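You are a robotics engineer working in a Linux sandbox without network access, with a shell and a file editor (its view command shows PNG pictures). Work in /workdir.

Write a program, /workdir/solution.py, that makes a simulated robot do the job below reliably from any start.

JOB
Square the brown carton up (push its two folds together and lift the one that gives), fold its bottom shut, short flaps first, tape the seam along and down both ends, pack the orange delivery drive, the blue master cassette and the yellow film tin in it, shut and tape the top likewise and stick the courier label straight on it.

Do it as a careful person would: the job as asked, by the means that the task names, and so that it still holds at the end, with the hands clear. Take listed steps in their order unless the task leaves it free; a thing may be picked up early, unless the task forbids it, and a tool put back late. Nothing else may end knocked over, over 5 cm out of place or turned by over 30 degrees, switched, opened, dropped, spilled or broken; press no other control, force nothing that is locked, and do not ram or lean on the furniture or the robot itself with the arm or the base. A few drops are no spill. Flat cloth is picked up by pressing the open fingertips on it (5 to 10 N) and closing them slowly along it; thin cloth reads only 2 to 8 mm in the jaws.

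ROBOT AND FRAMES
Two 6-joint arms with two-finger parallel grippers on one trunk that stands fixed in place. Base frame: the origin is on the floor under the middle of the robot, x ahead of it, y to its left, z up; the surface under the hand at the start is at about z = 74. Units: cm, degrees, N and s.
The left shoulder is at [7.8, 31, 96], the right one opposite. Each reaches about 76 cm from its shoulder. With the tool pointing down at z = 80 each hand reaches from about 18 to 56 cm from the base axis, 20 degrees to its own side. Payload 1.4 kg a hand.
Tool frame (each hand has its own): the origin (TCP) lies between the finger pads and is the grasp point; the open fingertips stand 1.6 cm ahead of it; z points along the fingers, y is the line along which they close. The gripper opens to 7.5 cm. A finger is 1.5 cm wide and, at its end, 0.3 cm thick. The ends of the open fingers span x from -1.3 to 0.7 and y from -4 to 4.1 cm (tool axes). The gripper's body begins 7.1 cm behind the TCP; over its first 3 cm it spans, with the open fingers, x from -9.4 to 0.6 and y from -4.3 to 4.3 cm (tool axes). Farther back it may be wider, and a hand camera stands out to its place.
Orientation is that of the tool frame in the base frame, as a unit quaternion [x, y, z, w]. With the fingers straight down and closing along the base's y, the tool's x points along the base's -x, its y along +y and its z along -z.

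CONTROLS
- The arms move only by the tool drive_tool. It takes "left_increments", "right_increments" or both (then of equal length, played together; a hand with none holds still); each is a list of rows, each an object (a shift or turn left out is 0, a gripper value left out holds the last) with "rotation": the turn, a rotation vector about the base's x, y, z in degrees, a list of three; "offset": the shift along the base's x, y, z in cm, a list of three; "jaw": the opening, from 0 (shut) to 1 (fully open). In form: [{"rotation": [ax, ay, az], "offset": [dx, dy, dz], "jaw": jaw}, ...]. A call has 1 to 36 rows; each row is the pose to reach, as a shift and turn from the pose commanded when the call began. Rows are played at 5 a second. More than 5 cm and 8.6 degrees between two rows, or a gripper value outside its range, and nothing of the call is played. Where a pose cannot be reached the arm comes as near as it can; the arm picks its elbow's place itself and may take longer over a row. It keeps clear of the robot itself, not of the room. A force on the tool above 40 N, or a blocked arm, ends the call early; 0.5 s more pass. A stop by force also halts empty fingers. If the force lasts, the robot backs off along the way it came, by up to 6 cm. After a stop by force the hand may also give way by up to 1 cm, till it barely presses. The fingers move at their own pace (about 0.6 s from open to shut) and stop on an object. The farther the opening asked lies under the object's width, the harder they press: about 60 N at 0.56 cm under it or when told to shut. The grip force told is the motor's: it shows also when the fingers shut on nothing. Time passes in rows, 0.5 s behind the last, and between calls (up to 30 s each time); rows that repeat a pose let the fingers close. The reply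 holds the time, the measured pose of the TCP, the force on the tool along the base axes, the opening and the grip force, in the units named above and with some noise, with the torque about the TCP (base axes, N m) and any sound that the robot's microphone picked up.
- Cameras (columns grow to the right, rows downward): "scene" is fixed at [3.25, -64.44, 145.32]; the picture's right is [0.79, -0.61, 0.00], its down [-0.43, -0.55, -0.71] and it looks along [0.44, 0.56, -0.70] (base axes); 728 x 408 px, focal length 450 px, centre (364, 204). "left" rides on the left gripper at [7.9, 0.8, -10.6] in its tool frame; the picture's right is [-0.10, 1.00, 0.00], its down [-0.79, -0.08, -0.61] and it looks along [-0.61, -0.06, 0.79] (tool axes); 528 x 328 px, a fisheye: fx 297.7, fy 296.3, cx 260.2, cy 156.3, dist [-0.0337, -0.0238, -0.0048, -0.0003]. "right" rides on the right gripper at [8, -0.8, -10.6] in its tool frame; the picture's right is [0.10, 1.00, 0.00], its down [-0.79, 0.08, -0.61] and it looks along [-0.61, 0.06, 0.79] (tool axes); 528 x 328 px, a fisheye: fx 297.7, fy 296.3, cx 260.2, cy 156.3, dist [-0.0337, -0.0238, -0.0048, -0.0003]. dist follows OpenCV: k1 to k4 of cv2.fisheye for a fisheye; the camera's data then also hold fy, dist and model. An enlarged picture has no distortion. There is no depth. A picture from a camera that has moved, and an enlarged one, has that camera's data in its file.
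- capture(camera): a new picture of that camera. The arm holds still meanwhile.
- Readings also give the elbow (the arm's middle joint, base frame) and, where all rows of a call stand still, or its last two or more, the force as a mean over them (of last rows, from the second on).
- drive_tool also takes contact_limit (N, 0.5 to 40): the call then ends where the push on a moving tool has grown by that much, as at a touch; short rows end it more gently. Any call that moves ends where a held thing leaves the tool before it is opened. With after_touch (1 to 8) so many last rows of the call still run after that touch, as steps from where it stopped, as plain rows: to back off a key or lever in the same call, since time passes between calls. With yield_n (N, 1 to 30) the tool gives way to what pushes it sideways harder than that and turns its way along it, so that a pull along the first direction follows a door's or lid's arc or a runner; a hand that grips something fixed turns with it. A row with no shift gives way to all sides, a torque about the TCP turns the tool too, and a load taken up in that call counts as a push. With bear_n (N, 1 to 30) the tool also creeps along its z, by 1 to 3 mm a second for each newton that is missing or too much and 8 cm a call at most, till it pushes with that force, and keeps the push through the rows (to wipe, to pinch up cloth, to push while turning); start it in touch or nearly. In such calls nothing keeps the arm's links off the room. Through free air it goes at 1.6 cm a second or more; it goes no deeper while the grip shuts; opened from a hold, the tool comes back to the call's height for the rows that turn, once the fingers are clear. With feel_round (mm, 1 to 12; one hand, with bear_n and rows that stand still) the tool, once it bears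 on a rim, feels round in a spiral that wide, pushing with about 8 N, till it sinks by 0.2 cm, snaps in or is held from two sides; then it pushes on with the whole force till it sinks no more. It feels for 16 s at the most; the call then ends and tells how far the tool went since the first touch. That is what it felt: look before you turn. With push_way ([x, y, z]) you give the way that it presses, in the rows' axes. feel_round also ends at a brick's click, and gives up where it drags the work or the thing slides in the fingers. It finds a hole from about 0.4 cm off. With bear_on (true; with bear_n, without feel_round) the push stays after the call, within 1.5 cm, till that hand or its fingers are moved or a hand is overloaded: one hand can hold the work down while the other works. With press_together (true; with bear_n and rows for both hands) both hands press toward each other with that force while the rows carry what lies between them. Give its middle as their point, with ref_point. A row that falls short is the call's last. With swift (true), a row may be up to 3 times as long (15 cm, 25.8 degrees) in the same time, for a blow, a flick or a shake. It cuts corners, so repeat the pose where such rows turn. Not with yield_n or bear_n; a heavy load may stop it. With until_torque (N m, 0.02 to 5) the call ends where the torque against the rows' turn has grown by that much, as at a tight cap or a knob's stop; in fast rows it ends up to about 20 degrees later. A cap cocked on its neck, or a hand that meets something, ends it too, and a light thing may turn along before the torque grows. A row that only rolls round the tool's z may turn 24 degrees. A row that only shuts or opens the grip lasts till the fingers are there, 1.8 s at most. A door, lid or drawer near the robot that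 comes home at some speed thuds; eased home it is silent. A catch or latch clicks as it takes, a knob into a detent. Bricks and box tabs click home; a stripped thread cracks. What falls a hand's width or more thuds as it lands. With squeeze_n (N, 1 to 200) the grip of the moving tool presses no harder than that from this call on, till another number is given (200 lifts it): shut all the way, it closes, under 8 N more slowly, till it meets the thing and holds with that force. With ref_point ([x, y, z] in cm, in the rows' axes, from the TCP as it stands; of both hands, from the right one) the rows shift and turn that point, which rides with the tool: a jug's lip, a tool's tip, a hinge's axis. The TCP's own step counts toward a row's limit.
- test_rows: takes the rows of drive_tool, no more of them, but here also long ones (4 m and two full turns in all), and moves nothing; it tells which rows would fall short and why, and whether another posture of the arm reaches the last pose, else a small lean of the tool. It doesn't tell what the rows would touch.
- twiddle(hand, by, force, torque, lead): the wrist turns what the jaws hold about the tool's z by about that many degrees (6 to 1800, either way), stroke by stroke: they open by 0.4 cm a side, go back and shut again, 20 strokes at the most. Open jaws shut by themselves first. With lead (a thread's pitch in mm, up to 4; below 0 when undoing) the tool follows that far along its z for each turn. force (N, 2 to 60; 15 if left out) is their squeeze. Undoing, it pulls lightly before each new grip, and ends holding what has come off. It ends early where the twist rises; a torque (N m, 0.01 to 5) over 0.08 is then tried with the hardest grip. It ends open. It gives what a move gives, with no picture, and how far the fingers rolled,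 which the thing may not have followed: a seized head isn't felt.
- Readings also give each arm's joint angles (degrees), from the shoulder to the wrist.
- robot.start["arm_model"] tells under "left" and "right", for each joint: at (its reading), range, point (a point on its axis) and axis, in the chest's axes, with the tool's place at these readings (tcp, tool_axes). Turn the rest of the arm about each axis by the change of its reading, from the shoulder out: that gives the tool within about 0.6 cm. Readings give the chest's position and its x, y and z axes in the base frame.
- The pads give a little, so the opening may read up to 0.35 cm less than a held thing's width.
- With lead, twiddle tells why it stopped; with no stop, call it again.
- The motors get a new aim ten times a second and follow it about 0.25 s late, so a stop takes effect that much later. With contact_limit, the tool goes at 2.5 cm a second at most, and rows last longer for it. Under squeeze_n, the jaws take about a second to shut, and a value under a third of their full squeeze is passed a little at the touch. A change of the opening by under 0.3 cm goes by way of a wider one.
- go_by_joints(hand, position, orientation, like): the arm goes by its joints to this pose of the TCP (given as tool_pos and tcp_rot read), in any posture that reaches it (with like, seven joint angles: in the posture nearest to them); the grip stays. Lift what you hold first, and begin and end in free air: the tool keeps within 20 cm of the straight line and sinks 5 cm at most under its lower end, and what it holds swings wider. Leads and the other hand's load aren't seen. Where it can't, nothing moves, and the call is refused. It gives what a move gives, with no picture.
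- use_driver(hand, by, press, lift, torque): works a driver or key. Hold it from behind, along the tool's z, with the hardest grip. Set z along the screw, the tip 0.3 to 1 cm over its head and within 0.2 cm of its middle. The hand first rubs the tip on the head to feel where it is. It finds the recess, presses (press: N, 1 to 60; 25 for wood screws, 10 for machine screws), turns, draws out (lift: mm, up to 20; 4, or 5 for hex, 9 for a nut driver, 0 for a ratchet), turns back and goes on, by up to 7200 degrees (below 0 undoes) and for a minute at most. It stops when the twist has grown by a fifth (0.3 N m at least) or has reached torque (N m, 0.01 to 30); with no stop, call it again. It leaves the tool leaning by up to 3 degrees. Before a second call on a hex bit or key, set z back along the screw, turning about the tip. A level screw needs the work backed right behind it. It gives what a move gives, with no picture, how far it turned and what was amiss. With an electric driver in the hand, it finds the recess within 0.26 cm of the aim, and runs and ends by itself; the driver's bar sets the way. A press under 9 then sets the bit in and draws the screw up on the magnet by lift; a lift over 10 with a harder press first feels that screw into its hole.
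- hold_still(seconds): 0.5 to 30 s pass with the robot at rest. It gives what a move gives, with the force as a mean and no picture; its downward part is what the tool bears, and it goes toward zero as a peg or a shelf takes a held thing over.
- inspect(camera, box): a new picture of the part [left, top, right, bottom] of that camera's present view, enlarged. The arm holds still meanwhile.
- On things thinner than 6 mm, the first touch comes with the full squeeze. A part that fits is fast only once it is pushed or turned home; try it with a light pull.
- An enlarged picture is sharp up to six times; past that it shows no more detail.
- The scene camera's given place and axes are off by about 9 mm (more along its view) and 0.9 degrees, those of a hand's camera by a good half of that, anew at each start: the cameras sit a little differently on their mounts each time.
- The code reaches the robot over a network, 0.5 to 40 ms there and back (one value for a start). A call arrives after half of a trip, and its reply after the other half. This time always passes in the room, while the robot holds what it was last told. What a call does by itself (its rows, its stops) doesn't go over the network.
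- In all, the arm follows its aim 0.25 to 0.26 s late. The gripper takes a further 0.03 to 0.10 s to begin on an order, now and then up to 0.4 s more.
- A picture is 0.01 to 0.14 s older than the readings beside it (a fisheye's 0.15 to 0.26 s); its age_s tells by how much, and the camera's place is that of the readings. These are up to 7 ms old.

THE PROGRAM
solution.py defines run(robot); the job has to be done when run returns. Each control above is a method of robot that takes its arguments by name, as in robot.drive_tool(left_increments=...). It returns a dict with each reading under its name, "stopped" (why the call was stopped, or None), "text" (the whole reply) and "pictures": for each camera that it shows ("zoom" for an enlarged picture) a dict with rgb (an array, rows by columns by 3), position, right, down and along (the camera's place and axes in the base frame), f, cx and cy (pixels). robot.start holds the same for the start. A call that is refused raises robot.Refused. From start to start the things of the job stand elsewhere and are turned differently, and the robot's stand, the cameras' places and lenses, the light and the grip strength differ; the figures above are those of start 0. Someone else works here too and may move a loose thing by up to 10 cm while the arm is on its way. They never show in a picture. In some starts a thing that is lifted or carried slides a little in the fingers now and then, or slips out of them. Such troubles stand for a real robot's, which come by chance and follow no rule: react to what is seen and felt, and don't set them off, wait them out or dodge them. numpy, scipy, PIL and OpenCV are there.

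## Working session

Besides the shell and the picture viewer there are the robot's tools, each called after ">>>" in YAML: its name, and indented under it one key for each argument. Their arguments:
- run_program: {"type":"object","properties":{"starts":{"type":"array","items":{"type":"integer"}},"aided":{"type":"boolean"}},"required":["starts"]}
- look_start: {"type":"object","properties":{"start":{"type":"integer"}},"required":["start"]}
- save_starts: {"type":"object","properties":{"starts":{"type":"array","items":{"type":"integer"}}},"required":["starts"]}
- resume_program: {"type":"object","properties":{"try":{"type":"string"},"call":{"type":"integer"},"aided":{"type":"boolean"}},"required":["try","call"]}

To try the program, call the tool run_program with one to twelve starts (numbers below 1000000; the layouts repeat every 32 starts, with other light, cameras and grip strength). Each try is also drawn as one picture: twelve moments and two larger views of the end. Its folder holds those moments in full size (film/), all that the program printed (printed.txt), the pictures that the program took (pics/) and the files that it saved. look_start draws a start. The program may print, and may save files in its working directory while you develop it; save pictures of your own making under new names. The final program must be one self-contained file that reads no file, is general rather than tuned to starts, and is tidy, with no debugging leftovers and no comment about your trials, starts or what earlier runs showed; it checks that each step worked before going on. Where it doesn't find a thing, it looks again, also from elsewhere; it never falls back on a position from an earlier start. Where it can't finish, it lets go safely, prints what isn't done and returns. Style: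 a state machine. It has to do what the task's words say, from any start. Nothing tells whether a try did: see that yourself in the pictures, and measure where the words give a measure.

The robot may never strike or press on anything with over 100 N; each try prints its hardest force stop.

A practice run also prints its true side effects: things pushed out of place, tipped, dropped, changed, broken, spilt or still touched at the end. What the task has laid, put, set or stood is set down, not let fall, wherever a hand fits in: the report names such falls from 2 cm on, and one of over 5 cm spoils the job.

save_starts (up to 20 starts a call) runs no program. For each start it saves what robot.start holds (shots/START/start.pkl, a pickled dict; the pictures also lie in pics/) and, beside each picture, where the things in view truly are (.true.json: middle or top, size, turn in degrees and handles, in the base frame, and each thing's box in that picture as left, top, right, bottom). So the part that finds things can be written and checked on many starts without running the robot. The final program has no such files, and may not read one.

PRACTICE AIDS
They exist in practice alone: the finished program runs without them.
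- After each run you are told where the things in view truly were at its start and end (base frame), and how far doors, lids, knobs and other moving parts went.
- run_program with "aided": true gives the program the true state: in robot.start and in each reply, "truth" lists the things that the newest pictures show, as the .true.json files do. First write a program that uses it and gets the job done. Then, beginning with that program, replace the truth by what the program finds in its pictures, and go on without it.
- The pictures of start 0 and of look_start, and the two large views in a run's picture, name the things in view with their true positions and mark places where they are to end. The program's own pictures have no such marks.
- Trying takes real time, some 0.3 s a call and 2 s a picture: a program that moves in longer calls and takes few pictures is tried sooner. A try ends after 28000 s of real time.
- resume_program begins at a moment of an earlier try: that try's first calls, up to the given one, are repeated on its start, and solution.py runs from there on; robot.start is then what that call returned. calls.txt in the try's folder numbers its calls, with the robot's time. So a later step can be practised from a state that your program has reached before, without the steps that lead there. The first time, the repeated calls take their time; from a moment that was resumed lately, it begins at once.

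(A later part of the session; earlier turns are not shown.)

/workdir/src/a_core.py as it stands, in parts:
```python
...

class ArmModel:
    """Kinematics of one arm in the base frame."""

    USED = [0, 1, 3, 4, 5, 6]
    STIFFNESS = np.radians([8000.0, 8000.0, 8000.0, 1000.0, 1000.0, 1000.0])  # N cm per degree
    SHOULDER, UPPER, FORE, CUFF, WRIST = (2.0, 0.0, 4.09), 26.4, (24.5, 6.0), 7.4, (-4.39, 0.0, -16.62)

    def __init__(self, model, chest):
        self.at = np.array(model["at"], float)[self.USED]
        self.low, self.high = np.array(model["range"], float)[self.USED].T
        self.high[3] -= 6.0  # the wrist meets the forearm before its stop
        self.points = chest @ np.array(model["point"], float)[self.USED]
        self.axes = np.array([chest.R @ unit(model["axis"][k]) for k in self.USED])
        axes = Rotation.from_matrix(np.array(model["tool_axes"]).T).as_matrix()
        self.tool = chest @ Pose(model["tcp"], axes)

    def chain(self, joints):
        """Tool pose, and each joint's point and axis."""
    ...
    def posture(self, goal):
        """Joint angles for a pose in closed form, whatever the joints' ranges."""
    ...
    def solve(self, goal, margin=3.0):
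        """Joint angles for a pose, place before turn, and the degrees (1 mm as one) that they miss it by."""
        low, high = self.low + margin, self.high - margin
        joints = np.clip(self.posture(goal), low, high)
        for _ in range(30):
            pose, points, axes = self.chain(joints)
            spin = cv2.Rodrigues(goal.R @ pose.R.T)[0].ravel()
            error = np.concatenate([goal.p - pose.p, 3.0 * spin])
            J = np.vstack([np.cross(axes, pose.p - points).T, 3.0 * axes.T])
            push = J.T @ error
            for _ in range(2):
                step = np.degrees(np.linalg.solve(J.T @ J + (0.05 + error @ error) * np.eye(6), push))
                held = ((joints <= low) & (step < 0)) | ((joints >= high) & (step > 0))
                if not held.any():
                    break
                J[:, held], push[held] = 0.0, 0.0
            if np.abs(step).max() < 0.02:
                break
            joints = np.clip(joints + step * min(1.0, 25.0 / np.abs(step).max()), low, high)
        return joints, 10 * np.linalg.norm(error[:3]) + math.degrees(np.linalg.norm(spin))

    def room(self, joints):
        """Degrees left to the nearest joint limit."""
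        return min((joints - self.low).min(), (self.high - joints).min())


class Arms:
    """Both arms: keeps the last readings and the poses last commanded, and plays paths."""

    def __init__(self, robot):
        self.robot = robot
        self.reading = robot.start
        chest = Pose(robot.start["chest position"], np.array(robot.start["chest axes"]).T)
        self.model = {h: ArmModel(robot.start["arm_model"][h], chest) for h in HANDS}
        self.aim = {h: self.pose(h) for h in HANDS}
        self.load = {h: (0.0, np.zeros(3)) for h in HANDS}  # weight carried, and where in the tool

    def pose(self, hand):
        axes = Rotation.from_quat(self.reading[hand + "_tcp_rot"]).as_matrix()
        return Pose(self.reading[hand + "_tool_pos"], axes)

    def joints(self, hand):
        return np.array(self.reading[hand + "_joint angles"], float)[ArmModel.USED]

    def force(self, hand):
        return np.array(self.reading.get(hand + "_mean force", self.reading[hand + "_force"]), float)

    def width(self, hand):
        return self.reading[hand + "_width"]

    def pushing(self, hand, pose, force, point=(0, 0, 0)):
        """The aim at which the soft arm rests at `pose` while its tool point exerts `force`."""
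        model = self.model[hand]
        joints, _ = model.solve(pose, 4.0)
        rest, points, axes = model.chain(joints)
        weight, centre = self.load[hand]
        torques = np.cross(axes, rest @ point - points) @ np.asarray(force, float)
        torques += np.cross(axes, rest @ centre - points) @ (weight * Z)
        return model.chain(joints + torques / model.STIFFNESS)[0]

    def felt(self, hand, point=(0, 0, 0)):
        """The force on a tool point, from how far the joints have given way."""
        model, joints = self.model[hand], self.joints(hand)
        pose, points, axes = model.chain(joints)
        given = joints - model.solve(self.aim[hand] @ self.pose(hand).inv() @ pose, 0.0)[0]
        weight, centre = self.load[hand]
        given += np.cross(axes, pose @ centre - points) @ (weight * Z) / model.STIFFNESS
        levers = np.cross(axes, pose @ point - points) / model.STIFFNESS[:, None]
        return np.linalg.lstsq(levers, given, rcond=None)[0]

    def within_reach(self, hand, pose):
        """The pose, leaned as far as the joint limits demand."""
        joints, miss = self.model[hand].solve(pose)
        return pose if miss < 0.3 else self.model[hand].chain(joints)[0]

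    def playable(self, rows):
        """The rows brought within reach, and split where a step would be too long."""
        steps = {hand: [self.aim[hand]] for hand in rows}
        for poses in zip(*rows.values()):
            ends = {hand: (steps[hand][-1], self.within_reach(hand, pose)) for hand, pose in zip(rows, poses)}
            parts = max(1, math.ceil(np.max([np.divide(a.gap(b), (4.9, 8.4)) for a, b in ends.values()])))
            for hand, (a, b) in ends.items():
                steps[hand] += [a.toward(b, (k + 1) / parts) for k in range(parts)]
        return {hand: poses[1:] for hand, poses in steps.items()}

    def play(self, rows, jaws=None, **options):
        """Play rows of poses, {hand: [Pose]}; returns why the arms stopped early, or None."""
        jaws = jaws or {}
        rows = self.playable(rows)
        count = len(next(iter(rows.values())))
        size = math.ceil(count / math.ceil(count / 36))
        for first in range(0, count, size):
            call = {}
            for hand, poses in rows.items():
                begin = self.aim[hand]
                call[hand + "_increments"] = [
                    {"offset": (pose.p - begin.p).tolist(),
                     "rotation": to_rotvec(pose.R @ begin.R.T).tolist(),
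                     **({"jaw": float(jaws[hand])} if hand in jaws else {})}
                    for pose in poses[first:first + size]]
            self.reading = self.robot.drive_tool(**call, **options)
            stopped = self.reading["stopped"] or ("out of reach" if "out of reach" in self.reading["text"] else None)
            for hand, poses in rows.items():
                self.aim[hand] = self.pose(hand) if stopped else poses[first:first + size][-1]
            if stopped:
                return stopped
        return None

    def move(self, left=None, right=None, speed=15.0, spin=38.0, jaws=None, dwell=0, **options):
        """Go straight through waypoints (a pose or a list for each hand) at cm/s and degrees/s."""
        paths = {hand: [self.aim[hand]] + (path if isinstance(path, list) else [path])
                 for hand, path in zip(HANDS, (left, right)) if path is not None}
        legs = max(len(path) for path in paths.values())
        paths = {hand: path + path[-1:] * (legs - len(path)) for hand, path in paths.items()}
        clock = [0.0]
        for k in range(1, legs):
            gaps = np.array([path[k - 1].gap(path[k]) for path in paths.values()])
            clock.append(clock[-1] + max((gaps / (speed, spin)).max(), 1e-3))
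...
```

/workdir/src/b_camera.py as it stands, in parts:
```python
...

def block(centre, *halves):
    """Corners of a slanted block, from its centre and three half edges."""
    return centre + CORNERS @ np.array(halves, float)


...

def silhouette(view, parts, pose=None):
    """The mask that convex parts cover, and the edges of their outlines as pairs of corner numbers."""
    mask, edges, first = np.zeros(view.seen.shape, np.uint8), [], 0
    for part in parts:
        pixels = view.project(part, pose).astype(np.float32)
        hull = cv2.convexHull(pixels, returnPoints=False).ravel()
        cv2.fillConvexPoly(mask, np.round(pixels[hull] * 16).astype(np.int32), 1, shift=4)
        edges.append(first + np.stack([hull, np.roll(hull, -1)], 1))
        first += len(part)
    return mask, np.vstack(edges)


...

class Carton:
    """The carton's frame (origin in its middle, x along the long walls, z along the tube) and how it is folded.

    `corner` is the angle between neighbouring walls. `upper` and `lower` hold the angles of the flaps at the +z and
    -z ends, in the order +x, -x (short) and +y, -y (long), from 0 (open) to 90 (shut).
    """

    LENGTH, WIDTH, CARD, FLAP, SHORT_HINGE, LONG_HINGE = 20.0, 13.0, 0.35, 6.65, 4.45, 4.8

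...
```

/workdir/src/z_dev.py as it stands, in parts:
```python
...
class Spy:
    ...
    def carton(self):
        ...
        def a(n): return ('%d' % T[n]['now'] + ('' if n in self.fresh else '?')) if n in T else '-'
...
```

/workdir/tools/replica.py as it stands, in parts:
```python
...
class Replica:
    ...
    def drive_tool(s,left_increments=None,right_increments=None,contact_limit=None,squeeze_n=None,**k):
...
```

```bash
cd /workdir && mkdir -p old && cp -r src old/src && cp -r tools old/tools && mv exp old/exp && mkdir exp && python3 - <<'E'
src=open('src/a_core.py').read()
model=src[src.index('class ArmModel:'):src.index('class Arms:')]
model=model.replace('''        self.tool = chest @ Pose(model["tcp"], axes)
''','''        self.tool = chest @ Pose(model["tcp"], axes)
        self.bias = np.zeros(6)  # true joint angles less their readings
''').replace("low, high = self.low + margin, self.high - margin","low, high = self.low + self.bias + margin, self.high + self.bias - margin")
model=model[:model.index('    def room(')]+'''    def room(self, joints):
        """Degrees left to the nearest joint limit."""
        return min((joints - self.bias - self.low).min(), (self.high + self.bias - joints).min())

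    def give(self, joints, point):
        """How far each joint gives way, in degrees for each newton on a tool point."""
        pose, points, axes = self.chain(joints)
        return np.cross(axes, pose @ point - points) / self.STIFFNESS[:, None]


'''
head='''import itertools
import math

import cv2
import numpy as np
from scipy.spatial import ConvexHull
from scipy.spatial.transform import Rotation

# ---------------------------------------------------------------- geometry

X, Y, Z = np.eye(3)
NOTHING = np.zeros(3)
DOWN = np.diag([-1.0, 1.0, -1.0])
TIP = np.array([-0.3, 0.0, 1.6])  # the end of the shut fingers, in the tool frame
SIDE = {"left": 1, "right": -1}
HANDS = tuple(SIDE)
OTHER = {"left": "right", "right": "left"}
TABLE = 74.0
OPENING = 7.5


class Trouble(Exception):
    """A step did not do what it was meant to do."""


def vec(*values):
    return np.array(values, float)


def unit(v):
    return np.asarray(v, float) / np.linalg.norm(v)


def spoke(degrees):
    """The level unit vector with that heading: cosine, sine, 0."""
    return vec(math.cos(math.radians(degrees)), math.sin(math.radians(degrees)), 0)


def heading(v):
    return math.degrees(math.atan2(v[1], v[0]))


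def wrap(degrees, period=360.0):
    return (degrees + period / 2) % period - period / 2


def from_rotvec(degrees):
    return cv2.Rodrigues(np.radians(np.asarray(degrees, float)))[0]


def to_rotvec(matrix):
    return Rotation.from_matrix(matrix).as_rotvec(degrees=True)


def turn(axis, degrees):
    return from_rotvec(axis * degrees)


class Pose:
    """A rigid frame: origin p and axes R (as columns). As a tool's pose it may carry a force that a tool point exerts."""

    def __init__(self, p=NOTHING, R=np.eye(3), force=NOTHING, point=NOTHING):
        self.p, self.R, self.force, self.point = np.array(p, float), np.array(R, float), np.array(force, float), point

    def __matmul__(self, other):
        if isinstance(other, Pose):
            return Pose(self.p + self.R @ other.p, self.R @ other.R, self.R @ other.force, other.point)
        return np.asarray(other, float) @ self.R.T + self.p

    def inv(self):
        return Pose(-self.R.T @ self.p, self.R.T)

    def shifted(self, offset):
        return Pose(self.p + offset, self.R)

    def toward(self, other, share):
        spin = from_rotvec(share * to_rotvec(other.R @ self.R.T))
        return Pose(self.p + share * (other.p - self.p), spin @ self.R, self.force + share * (other.force - self.force),
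                    other.point if other.force.any() else self.point)

    def gap(self, other):
        """Distance and angle to another pose."""
        return vec(np.linalg.norm(other.p - self.p), np.linalg.norm(to_rotvec(other.R @ self.R.T)))


def placing(point, at, axes, force=NOTHING):
    """The pose with these axes whose own `point` lies at `at` and exerts `force` there."""
    return Pose(np.asarray(at, float) - axes @ point, axes, force, point)


def level(x, y, yaw, height=0.0):
    """A frame on the table, or that high over it."""
    return Pose((x, y, TABLE + height), turn(Z, yaw))


def finger(hand, at, pitch=0.0, tilt=0.0, force=NOTHING, yaw=0.0, roll=0.0):
    """The pose with the fingertips at `at`: pitched to point ahead, and tilted out to the hand's own side."""
    axes = turn(Z, yaw) @ turn(Y, -pitch) @ turn(X, -SIDE[hand] * tilt) @ turn(Z, -SIDE[hand] * roll) @ DOWN
    return placing(TIP, at, axes, force)


# ---------------------------------------------------------------- arms

'''
arms='''class Arms:
    """Both arms. A step, {hand: Pose}, tells where the tools are to be; the orders allow for the soft joints."""

    def __init__(self, robot):
        self.robot, self.reading = robot, robot.start
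        chest = Pose(robot.start["chest position"], np.array(robot.start["chest axes"]).T)
        self.model = {hand: ArmModel(robot.start["arm_model"][hand], chest) for hand in HANDS}
        self.load = {hand: (0.0, NOTHING) for hand in HANDS}  # weight carried, and where in the tool
        self.aim, self.sent, self.heard = {}, {}, []
        for hand in HANDS:
            self.take_as_read(hand)

    def take_as_read(self, hand):
        axes = Rotation.from_quat(self.reading[hand + "_tcp_rot"]).as_matrix()
        self.aim[hand], self.sent[hand] = self.pose(hand), Pose(self.reading[hand + "_tool_pos"], axes)

    def joints(self, hand):
        return np.array(self.reading[hand + "_joint angles"], float)[ArmModel.USED] + self.model[hand].bias

    def pose(self, hand):
        return self.model[hand].chain(self.joints(hand))[0]

    def tip(self, hand):
        return self.pose(hand) @ TIP

    def width(self, hand):
        return self.reading[hand + "_width"]

    def strained(self, hand, joints, pose):
        """The joint angles to order so that the arm rests at `joints` with its load and the pose's force."""
        model, (weight, centre) = self.model[hand], self.load[hand]
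        pushes = ((pose.force, pose.point), (weight * Z, centre))
        return joints + sum(model.give(joints, point) @ force for force, point in pushes if force.any())

    def order(self, hand, pose):
        model = self.model[hand]
        joints = self.strained(hand, model.solve(pose, 4.0)[0], pose)
        if model.room(joints) < 3.0:
            joints = model.solve(model.chain(joints)[0])[0]
        return model.chain(joints - model.bias)[0]

    def push(self, hand, point=TIP):
        """The force that a tool point exerts, from how far the joints have given way."""
        model, joints = self.model[hand], self.joints(hand)
        ordered = model.solve(self.sent[hand], -10.0)[0] + model.bias
        return np.linalg.lstsq(model.give(joints, point), ordered - self.strained(hand, joints, Pose()), rcond=None)[0]

    def move(self, *steps, speed=15.0, spin=38.0, jaws=None, dwell=0, **options):
        """Go straight through the steps at cm/s and degrees/s; `jaws` gives openings in cm."""
        jaws = jaws or {}
        path = [{hand: self.aim[hand] for hand in HANDS if any(hand in step for step in (jaws, *steps))}]
        clock = [0.0]
        for step in steps or [{}]:
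            pairs = [(path[-1][hand], pose) for hand, pose in step.items()]
            times = [max(*a.gap(b) / (speed, spin), np.linalg.norm(a.force - b.force) / (3 * speed)) for a, b in pairs]
            clock.append(clock[-1] + max(times + [1e-3]))
            path.append({**path[-1], **step})
        rows = [{hand: self.sent[hand] for hand in path[0]}]
        for moment in np.linspace(0, clock[-1], math.ceil(5 * clock[-1]) + 1)[1:]:
            leg, share = divmod(np.interp(moment, clock, np.arange(len(clock))) - 1e-9, 1)
            before, after, last = path[int(leg)], path[int(leg) + 1], rows[-1]
            row = {hand: self.order(hand, before[hand].toward(after[hand], share)) for hand in last}
            parts = int(np.max([last[hand].gap(row[hand]) / (4.9, 8.4) for hand in last])) + 1
            rows += [{hand: last[hand].toward(row[hand], (k + 1) / parts) for hand in last} for k in range(parts)]
        rows = rows[1:] + rows[-1:] * dwell
        for chunk in np.array_split(rows, math.ceil(len(rows) / 36)):
            self.play(chunk, jaws, options)
        self.aim.update(path[-1])

    def play(self, rows, jaws, options):
        call = {}
        for hand in rows[0]:
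            begin = self.sent[hand]
            jaw = {"jaw": float(jaws[hand] / OPENING)} if hand in jaws else {}
            call[hand + "_increments"] = [{"offset": (row[hand].p - begin.p).tolist(),
                                           "rotation": to_rotvec(row[hand].R @ begin.R.T).tolist(), **jaw} for row in rows]
        self.reading = self.robot.drive_tool(**call, **options)
        self.heard.append(str(self.reading.get("heard", "")))
        self.sent.update(rows[-1])
        if self.reading["stopped"] or "out of reach" in self.reading["text"]:
            for hand in rows[0]:
                self.take_as_read(hand)
            raise Trouble(self.reading["stopped"] or "a pose was out of reach")
'''
open('src/a_core.py','w').write(head+model+arms)
cam=open('src/b_camera.py').read()
open('src/d_camera.py','w').write('# ---------------------------------------------------------------- pictures\n\n'+cam[:cam.index('def block(')]+cam[cam.index('def silhouette('):cam.index('class Carton:')].rstrip()+'\n')
import os; os.remove('src/b_camera.py')
E
cat > src/b_things.py <<'E'
# ---------------------------------------------------------------- things

CORNERS = np.array(list(itertools.product((-1.0, 1.0), repeat=3)))


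def block(centre, *halves):
    """Corners of a block, from its centre and three half edges."""
    return centre + CORNERS @ np.array(halves, float)


def slab(xs, ys, zs):
    return np.array(list(itertools.product(xs, ys, zs)), float)


def drum(x, y, radius, zs):
    return np.array([vec(x, y, z) + radius * spoke(angle) for z in zs for angle in range(0, 360, 15)])


class Thing:
    """A thing on the table, made of convex parts. Its values are x, y, yaw and whatever else shapes it."""

    def __init__(self, name, colour, parts):
        self.name, self.colour, self.own_parts, self.values = name, colour, parts, None

    @property
    def frame(self):
        return level(*self.values[:3])

    def parts(self, values=None):
        frame = level(*(self.values if values is None else values)[:3])
        return [frame @ part for part in self.own_parts]


class Item(Thing):
    """A thing to pack. It lies in the carton `place` cm from the middle and `layer` cm over the floor."""

    def __init__(self, name, colour, size, place, layer=0.0):
        self.length, self.width, self.height = size
        self.place, self.layer, self.round = place, layer, self.length == self.width
        self.radius = self.width / 2 if self.round else math.hypot(self.length, self.width) / 2
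        body = drum(0, 0, self.radius, (0, self.height)) if self.round else block(self.height / 2 * Z, *np.diag(size) / 2)
        super().__init__(name, colour, [body])


class Gun(Thing):
    """The tape gun, lying on its side: the origin is under the middle of the roll and the handle points along -x."""

    ROLLER, GRIP, MIDDLE, WEIGHT = vec(10.7, -5.85, 2.9), vec(-9.7, -2.55, 2.9), vec(-1.9, -0.85, 2.9), 4.7
    SLIDING_HOLD = Pose(GRIP, turn(Y, -30) @ DOWN)
    TAPING_HOLD = Pose(GRIP, turn(Y, -30) @ turn(Z, 180) @ DOWN)

    def __init__(self):
        super().__init__("tape gun", "gun", [drum(0, 0, 5.4, (0.5, 5.3)), slab((-18.75, -6.7), (-3.55, -1.55), (1.3, 4.5)),
                                             drum(*self.ROLLER[:2], 1.25, (0.4, 5.4))])


class Carton(Thing):
    """The carton. Its values are x, y, the heading of the long walls and the angle between neighbouring walls.

    `lying`, it rests on a long wall, whose middle x and y give. Standing, it rests on open flaps or (`floored`) on
    its shut bottom. `upper` holds the angles of the upper short and long flaps, from 0 (open) to 90 (shut).
    """

    LENGTH, WIDTH, CARD, FLAP, SHORT_HINGE, LONG_HINGE = 20.0, 13.0, 0.35, 6.65, 4.45, 4.8

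    def __init__(self):
        super().__init__("carton", "card", [])
        self.lying, self.floored, self.upper = True, False, (0, 0)

    @property
    def waist(self):
        """Height of the standing walls' middle over the table."""
        return self.LONG_HINGE + (0.3 if self.floored else self.FLAP)

    @property
    def lid(self):
        """Height of the shut long flaps over the table."""
        return self.waist + self.LONG_HINGE + self.CARD / 2

    def parts(self, values=None):
        x, y, yaw, corner = self.values if values is None else values
        across = spoke(180 - corner)
        short, long = across * self.WIDTH / 2, X * self.LENGTH / 2
        frame = (level(x, y, yaw, self.CARD) @ Pose(R=turn(X, 90)) @ Pose(short) if self.lying
                 else level(x, y, yaw, self.waist))
        walls = ((long, short, np.cross(across, Z), self.SHORT_HINGE), (short, long, Y, self.LONG_HINGE))
        plates = []
        for ((middle, half, normal, hinge), upper), side in itertools.product(zip(walls, self.upper), (1, -1)):
            out = side * normal
            centre = side * middle + out * self.CARD / 2
            plates.append(block(centre, half, out * self.CARD / 2, Z * hinge))
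            for end, angle in ((Z, upper), (-Z, 90 * self.floored)):
                c, s, _ = spoke(angle)
                leaf = (c * end - s * out) * self.FLAP / 2
                plates.append(block(centre + end * hinge + leaf, half - 0.3 * unit(half), leaf,
                                    (c * out + s * end) * self.CARD / 2))
        return list(frame @ np.array(plates))


class Solids:
    """Convex parts to keep away from."""

    def __init__(self, parts):
        planes = [np.unique(ConvexHull(part).equations.round(3), axis=0) for part in parts] or [[(0, 0, 0, 99.0)]]
        self.firsts = np.cumsum([0] + [len(some) for some in planes[:-1]])
        self.planes = np.vstack(planes)

    def distance(self, points):
        return np.maximum.reduceat(points @ self.planes[:, :3].T + self.planes[:, 3], self.firsts, axis=-1).min(-1)
E
cat > src/c_pilot.py <<'E'
# ---------------------------------------------------------------- finding poses and ways that keep clear

class Pilot:
    """Rates poses by the room that they leave, picks among plans, and takes the hands through free air."""

    AMPLE = 1.5
    # Balls that fill a hand, in the tool frame: x, y, z, radius, and the share of the opening that adds to y.
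    HAND = np.array([(x, side * y, z, radius, side * share)
                     for x, y, z, radius, share in ((-0.3, 0.1, 1.1, 0.6, 0.5), (-1.0, 0.2, -1.2, 1.2, 0.5),
                                                    (-2.0, 0.4, -4.2, 1.8, 0.5), (-8.3, 0.6, -7.0, 1.7, 0.5),
                                                    (-1.0, 2.8, -8.7, 1.8, 0), (-7.8, 2.8, -8.7, 1.8, 0))
                     for side in (1, -1)]
                    + [(-4.4, 0, -12.5, 3.5, 0), (3.5, 0, -12.2, 1.2, 0), (8.7, 0, -11.6, 2.2, 0)])
    FINGERS = 6  # so many of the balls are the fingers' ends

    def __init__(self, arms, things):
        self.arms, self.things = arms, things
        self.cargo = {hand: np.empty((0, 4)) for hand in HANDS}  # balls round what a hand carries

    def solids(self, *spared):
        return Solids([part for thing in self.things if thing not in spared and thing.values is not None
                       for part in thing.parts()])

    def balls(self, hand, joints, opening):
        """Centres and radii of balls round a hand, its cargo, wrist and forearm."""
        pose, points, axes = self.arms.model[hand].chain(joints)
        own = np.vstack([self.HAND[:, :4] + np.outer(self.HAND[:, 4], (0, opening, 0, 0)), self.cargo[hand]])
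        elbow = points[2] + 6 * unit(np.cross(points[3] - points[2], axes[2]))
        centres = np.vstack([pose @ own[:, :3], points[4], np.linspace(points[3], elbow, 4)])
        return centres, np.r_[own[:, 3], 6.0, 6.0, 4.0, 4.0, 5.0]

    def margin(self, step, avoid=None, touched=None, opening=0.0):
        """The least room in cm at a step, to joint limits (at five degrees a cm), the robot, the table and solids.

        Only the fingers may come near the `touched` solids.
        """
        rooms, shapes = [], []
        for hand, pose in step.items():
            model = self.arms.model[hand]
            joints = model.posture(pose)
            centres, radii = self.balls(hand, joints, opening)
            shapes.append((centres, radii))
            rooms.append((centres[:, 2] - radii)[self.FINGERS:len(self.HAND)].min() - TABLE + 1.0)
            if avoid:
                rooms.append((avoid.distance(centres) - radii).min())
            if touched:
                rooms.append((touched.distance(centres) - radii)[self.FINGERS:len(self.HAND)].min() + 1.0)
            ordered = self.arms.strained(hand, joints, pose)
            if pose.force.any():
                centres = self.balls(hand, ordered, opening)[0]
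            trunk = np.linalg.norm(np.maximum(centres[:, ::2] - (14.2, 84.5), 0), axis=1)
            shoulder = np.linalg.norm(np.maximum(centres - model.points[0], (-99, -99, 4)) - 4 * Z, axis=1) - 5
            rooms += [(np.minimum(trunk, shoulder) - radii).min() - 1.5,
                      min(model.room(joints) - 3, model.room(ordered) - 3, joints[2] - 30, ordered[2] - 30) / 5]
        if len(shapes) == 2:
            rooms.append(self.apart(*shapes))
        return min(rooms)

    @staticmethod
    def apart(first, second):
        distances = np.linalg.norm(first[0][:, None] - second[0], axis=-1)
        return (distances - 1.2 * (first[1][:, None] + second[1])).min()

    def choose(self, plan, avoid=None, touched=None, opening=0.0, **ranges):
        """The values, early in their ranges, with which plan(**values) gives steps with ample room; and that room."""
        best = (-math.inf, None, None)
        for ranks in sorted(itertools.product(*(range(len(values)) for values in ranges.values())), key=sum):
            cost, room = 0.08 * sum(ranks), self.AMPLE
            if room - cost <= best[0]:
                break
            choice = {name: values[rank] for (name, values), rank in zip(ranges.items(), ranks)}
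            for step in plan(**choice):
                room = min(room, self.margin(step, avoid, touched, opening))
                if room - cost <= best[0]:
                    break
            else:
                best = (room - cost, choice, room)
        return best[1:]

    def steps(self, plan, *rooms, **ranges):
        """The steps of the plan with the values that choose() picks."""
        return plan(**self.choose(plan, *rooms, **ranges)[0])

    def way(self, hand, goal, opening):
        """Poses from the present one to the goal that keep clear of the things and the other arm."""
        arms, model, other = self.arms, self.arms.model[hand], OTHER[hand]
        begin, avoid = arms.aim[hand].shifted(NOTHING), self.solids()
        beside = self.balls(other, arms.joints(other), arms.width(other))
        first, last = model.solve(begin)[0], model.solve(goal)[0]

        def room(pose):
            return min(self.margin({hand: pose}, avoid, opening=opening),
                       self.apart(self.balls(hand, model.posture(pose), opening), beside))

        ends = [(pose.p, room(pose) - 0.3) for pose in (begin, goal)]
        home = unit((model.points[0] + 25 * X - (begin.p + goal.p) / 2) * (1, 1, 0))
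        routes = [[begin.p, goal.p]]
        for lift, back in itertools.product((0, 3, 7, 12, 17, 23), (0, 7, 15)):
            height = max(begin.p[2], goal.p[2]) + lift
            over = [vec(*pose.p[:2], height) for pose in (begin, goal)]
            routes.append([begin.p, over[0], (over[0] + over[1]) / 2 + back * home, over[1], goal.p])
        best = (math.inf, None)
        for route in sorted(map(np.array, routes), key=lambda points: np.linalg.norm(np.diff(points, axis=0), axis=1).sum()):
            turned = vec(0, 1) if len(route) == 2 else vec(0, 0, 0.5, 1, 1)
            knots = np.column_stack([route, turned])
            legs = np.linalg.norm(np.diff(knots, axis=0) * (1, 1, 1, np.abs(last - first).max() / 4), axis=1)
            cost, poses = 0.02 * legs.sum(), []
            for knot in np.vstack([np.linspace(a, b, int(leg / 3) + 2)[1:] for a, b, leg in zip(knots, knots[1:], legs)]):
                if cost >= best[0]:
                    break
                poses.append(Pose(knot[:3], model.chain(first + knot[3] * (last - first))[0].R))
                wanted = min(2.0, *(least + 0.3 * np.linalg.norm(knot[:3] - end) for end, least in ends))
                cost += max(0.0, wanted - room(poses[-1]))
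            if cost < best[0]:
                best = (cost, poses)
        return best[1][:-1] + [goal]

    def go(self, step, jaws=None, speed=22.0):
        """Take the hands to a step through free air, one after the other."""
        arms, jaws = self.arms, jaws or {}

        def crowding(hand):
            return -self.apart(self.balls(hand, arms.model[hand].posture(step[hand]), 0),
                               self.balls(OTHER[hand], arms.joints(OTHER[hand]), 0))

        for hand in sorted(step, key=crowding):
            jaw = {hand: jaws[hand]} if hand in jaws else {}
            if jaw or (arms.aim[hand].gap(step[hand]) > (0.1, 0.5)).any():
                way = self.way(hand, step[hand], max(arms.width(hand), jaws.get(hand, 0)))
                arms.move(*({hand: pose} for pose in way), speed=speed, spin=41, jaws=jaw)

    def park(self, *hands):
        self.go({hand: finger(hand, (34, 36 * SIDE[hand], 95), 15) for hand in hands or HANDS})

    def outward(self, hand, point):
        """The heading from a hand's shoulder to a point."""
        return heading(point - self.arms.model[hand].points[0])
E
```

```text
(no output)
```

```bash
cd /workdir && sed -i 's/(8.7, 0, -11.6, 2.2, 0)/(8.7, 0, -11.6, 2.5, 0)/' src/c_pilot.py && cut -c1-95 runs/040_*/log.txt | grep -v '^ *#.*pics' | head -24; cut -c1-100 runs/029_*/log.txt | head -16;  cut -c1-100 runs/031_*/log.txt | head -22
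```

```text
#138 off[0.8,-0.5,0.3] at 13.7,-1.1,-0.9 true u12.4 z-1.5 a59 t86 a57 F-0.6,0.4,0.0 w2.19 box 4
#139 dn[-1.8,1.5,-1.7] at 14.0,-0.9,-1.8 true u12.6 z-2.3 a58 t86 a56 F0.9,-1.0,0.7 w2.19 box 4
#140 dn[-1.7,1.5,-1.3] at 13.9,-1.2,-2.4 true u12.6 z-2.9 a58 t86 a56 F1.6,-1.5,1.3 w2.19 box 4
#141 f1.0[-1.5,1.2,-1.5] at 13.3,-0.3,-2.2 true u12.1 z-2.7 a58 t86 a55 F1.0,-0.8,1.5 w2.19 box
#142 f2.0[-2.6,1.2,-1.5] at 13.2,-0.6,-2.4 true u12.0 z-3.0 a58 t86 a55 F1.9,-0.7,1.2 w2.19 box
#143 f3.0[-4.5,2.1,-2.0] at 13.2,-0.8,-2.5 true u12.0 z-3.0 a58 t86 a55 F3.4,-1.4,1.2 w2.19 box
#144 f4.5[-5.8,3.0,-2.4] at 13.1,-0.8,-2.4 true u12.0 z-3.0 a58 t86 a55 F5.1,-2.5,2.0 w2.19 box
#146 z-3.0[-2.3,0.9,-1.3] at 13.2,-0.7,-3.0 true u11.9 z-3.5 a59 t86 a56 F1.1,-0.1,0.1 w2.19 bo
  #147 heard: rip
#147 z-3.8[-3.8,0.6,-1.7] at 13.2,-0.8,-3.5 true u12.0 z-3.8 a59 t86 a56 F2.8,0.1,1.0 w2.19 box
  #148 heard: rip
#148 z-4.6[-5.1,1.4,-2.8] at 13.2,-0.9,-4.3 true u12.0 z-4.6 a59 t86 a56 F3.8,-0.5,1.8 w2.19 bo
#149 z-5.4[-4.0,1.2,-2.6] at 13.3,-0.9,-5.3 true u11.9 z-5.8 a59 t86 a56 F2.2,-0.1,1.0 w2.19 bo
#151 a48[0.6,-1.9,1.1] at 13.2,-1.0,-5.9 true u12.0 z-6.6 a50 t86 a48 F-0.5,1.9,-0.7 w2.19 box 
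#152 a42[-2.5,-1.9,1.4] at 12.8,-1.4,-5.4 true u12.0 z-6.5 a44 t86 a43 F1.7,2.5,-1.9 w2.19 box 
  #153 heard: snap
#153 a37[-4.7,0.1,-1.2] at 12.6,-1.2,-5.0 true u12.2 z-6.2 a38 t87 a38 F4.6,-0.1,1.3 w2.19 box 
#154 a32[-3.2,-0.2,-2.1] at 12.6,0.1,-4.5 true u12.4 z-5.8 a32 t89 a33 F3.1,0.2,2.2 w2.19 box 4
#155 away[0.0,-0.2,-0.0] at 17.1,0.2,-3.9 true u15.8 z-4.9 a36 t87 a35 F-0.2,0.5,-0.2 w2.19 box
#156 away[0.5,-0.9,1.0] at 16.8,-7.6,0.1 true u16.6 z-1.0 a20 t88 a20 F-0.4,0.8,-0.8 w2.19 box 
#112 z0[3.3,0.3,-1.1] at -11.8,0.2,0.3 true -11.7,0.2,-0.0 a5 F-3.5,-0.2,1.3 w2.19 box 44.2,-8.2,85.
  #113 heard: rip
#113 ease[1.0,0.1,-1.4] at -11.8,0.5,1.1 true -11.3,0.6,0.6 a5 F-0.9,-0.3,1.4 w2.19 box 44.2,-8.2,85
#114 over[0.4,0.1,-0.3] at -9.9,0.2,1.2 true -9.9,0.9,2.0 a5 F-0.2,-0.2,0.2 w2.19 box 44.2,-8.2,85.4
#115 over[0.4,-0.2,-0.2] at -9.5,0.5,1.9 true -8.9,0.5,1.5 a5 F-0.2,0.2,0.2 w2.19 box 44.2,-8.2,85.4
#116 over[0.4,-0.5,0.4] at -8.8,0.5,2.1 true -8.1,0.7,1.7 a4 F-0.1,0.5,-0.3 w2.19 box 44.2,-8.2,85.4
  #118 heard: rip
#118 down[0.1,0.1,-3.8] at -8.3,0.2,1.8 true -7.9,0.5,1.5 a7 F0.1,-0.1,3.8 w2.19 box 44.2,-8.2,85.4 
#119 down[0.1,-0.1,-7.0] at -8.2,0.1,1.4 true -7.7,0.4,1.3 a7 F-0.2,0.3,7.0 w2.19 box 44.2,-8.2,85.4
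#120 u-7[0.3,-0.2,-7.1] at -7.5,0.2,1.6 true -7.0,0.5,1.2 a11 F-0.2,0.2,7.1 w2.19 box 44.2,-8.2,85.4
  #121 heard: rip
#121 u-5[0.5,-0.1,-6.9] at -5.4,-0.1,1.6 true -4.9,0.1,1.2 a10 F-0.4,0.2,6.9 w2.19 box 44.1,-8.2,85.
#123 left off at -5.3,-0.1,1.6 true -5.1,0.1,1.2 a10 F-0.4,0.2,6.9 w2.19 box 44.2,-8.2,85.4 y-110 th
  #126 heard: rip
#126 u-2[0.3,0.1,-6.5] at -2.1,0.2,1.9 true -2.0,0.2,1.1 a15 F-0.2,0.1,6.4 w2.19 box 44.2,-8.2,85.4 
  #127 heard: rip
#127 u1[0.6,-0.4,-5.8] at 0.8,0.5,2.2 true 0.9,0.4,1.2 a22 F-0.4,0.3,5.9 w2.19 box 44.2,-8.2,85.4 y-
  #128 heard: rip
#128 u4[0.3,-0.4,-6.2] at 4.0,0.2,2.4 true 3.6,-0.0,1.3 a30 F-0.1,0.4,6.3 w2.19 box 44.2,-8.2,85.4 y
  #129 heard: rip
#129 u6[0.0,-0.2,-6.4] at 6.1,0.0,2.4 true 5.3,-0.1,1.6 a37 F0.3,-0.1,6.8 w2.19 box 44.2,-8.2,85.4 y
#130 u7[-0.1,0.1,-6.2] at 7.2,0.0,2.3 true 6.3,0.1,1.5 a44 F0.6,-0.4,6.5 w2.19 box 44.2,-8.2,85.4 y-
  #131 heard: rip
#131 u8[-1.6,1.3,-7.0] at 8.5,0.2,2.1 true 7.5,0.4,1.7 a51 F2.1,-1.6,7.2 w2.19 box 44.2,-8.2,85.4 y-
  #132 heard: rip
#132 u9[0.3,-0.3,-5.4] at 10.3,1.5,1.9 true 9.4,2.0,1.6 a57 F0.8,-0.7,5.8 w2.19 box 44.2,-8.2,85.4 y
#133 left on L[2.7,-0.3,-5.5] F-1,1,19| box 44.1,-8.3,85.4 y-110 r0 p180 th88 bot 89/89/89/90
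#135 ease[0.6,-0.6,-1.4] at 10.0,0.4,2.0 true 9.2,1.1,1.5 a62 F-1.7,1.3,0.2 w2.19 box 44.1,-8.3,85.4
#136 out[0.4,-0.5,-0.3] at 12.7,0.1,1.3 true 11.9,1.3,1.0 a65 F-1.8,0.9,-1.1 w2.19 box 44.1,-8.3,85.
  #137 heard: rip
#137 dn[-1.8,0.5,-2.3] at 13.0,0.5,-1.1 true 12.1,1.6,-1.2 a65 F0.6,-0.3,0.8 w2.19 box 44.2,-8.2,85.
#139 f1.5[-6.4,2.3,-3.6] at 12.8,0.9,-1.0 true 12.2,2.1,-1.2 a65 F6.0,-1.8,3.8 w2.19 box 44.2,-8.1,8
#140 f3.0[-7.7,2.2,-3.4] at 12.8,0.9,-1.1 true 12.0,2.1,-1.2 a65 F6.5,-1.5,2.9 w2.19 box 44.2,-8.1,8
#141 f4.5[-9.1,2.2,-3.4] at 12.7,0.8,-1.1 true 12.0,2.3,-0.9 a65 F8.5,-1.7,3.4 w2.19 box 44.2,-8.1,8
#142 z-3[-5.6,0.6,-4.7] at 12.8,1.0,-1.2 true 12.1,2.2,-1.0 a66 F3.4,0.6,3.3 w2.19 box 44.2,-8.1,85.
```

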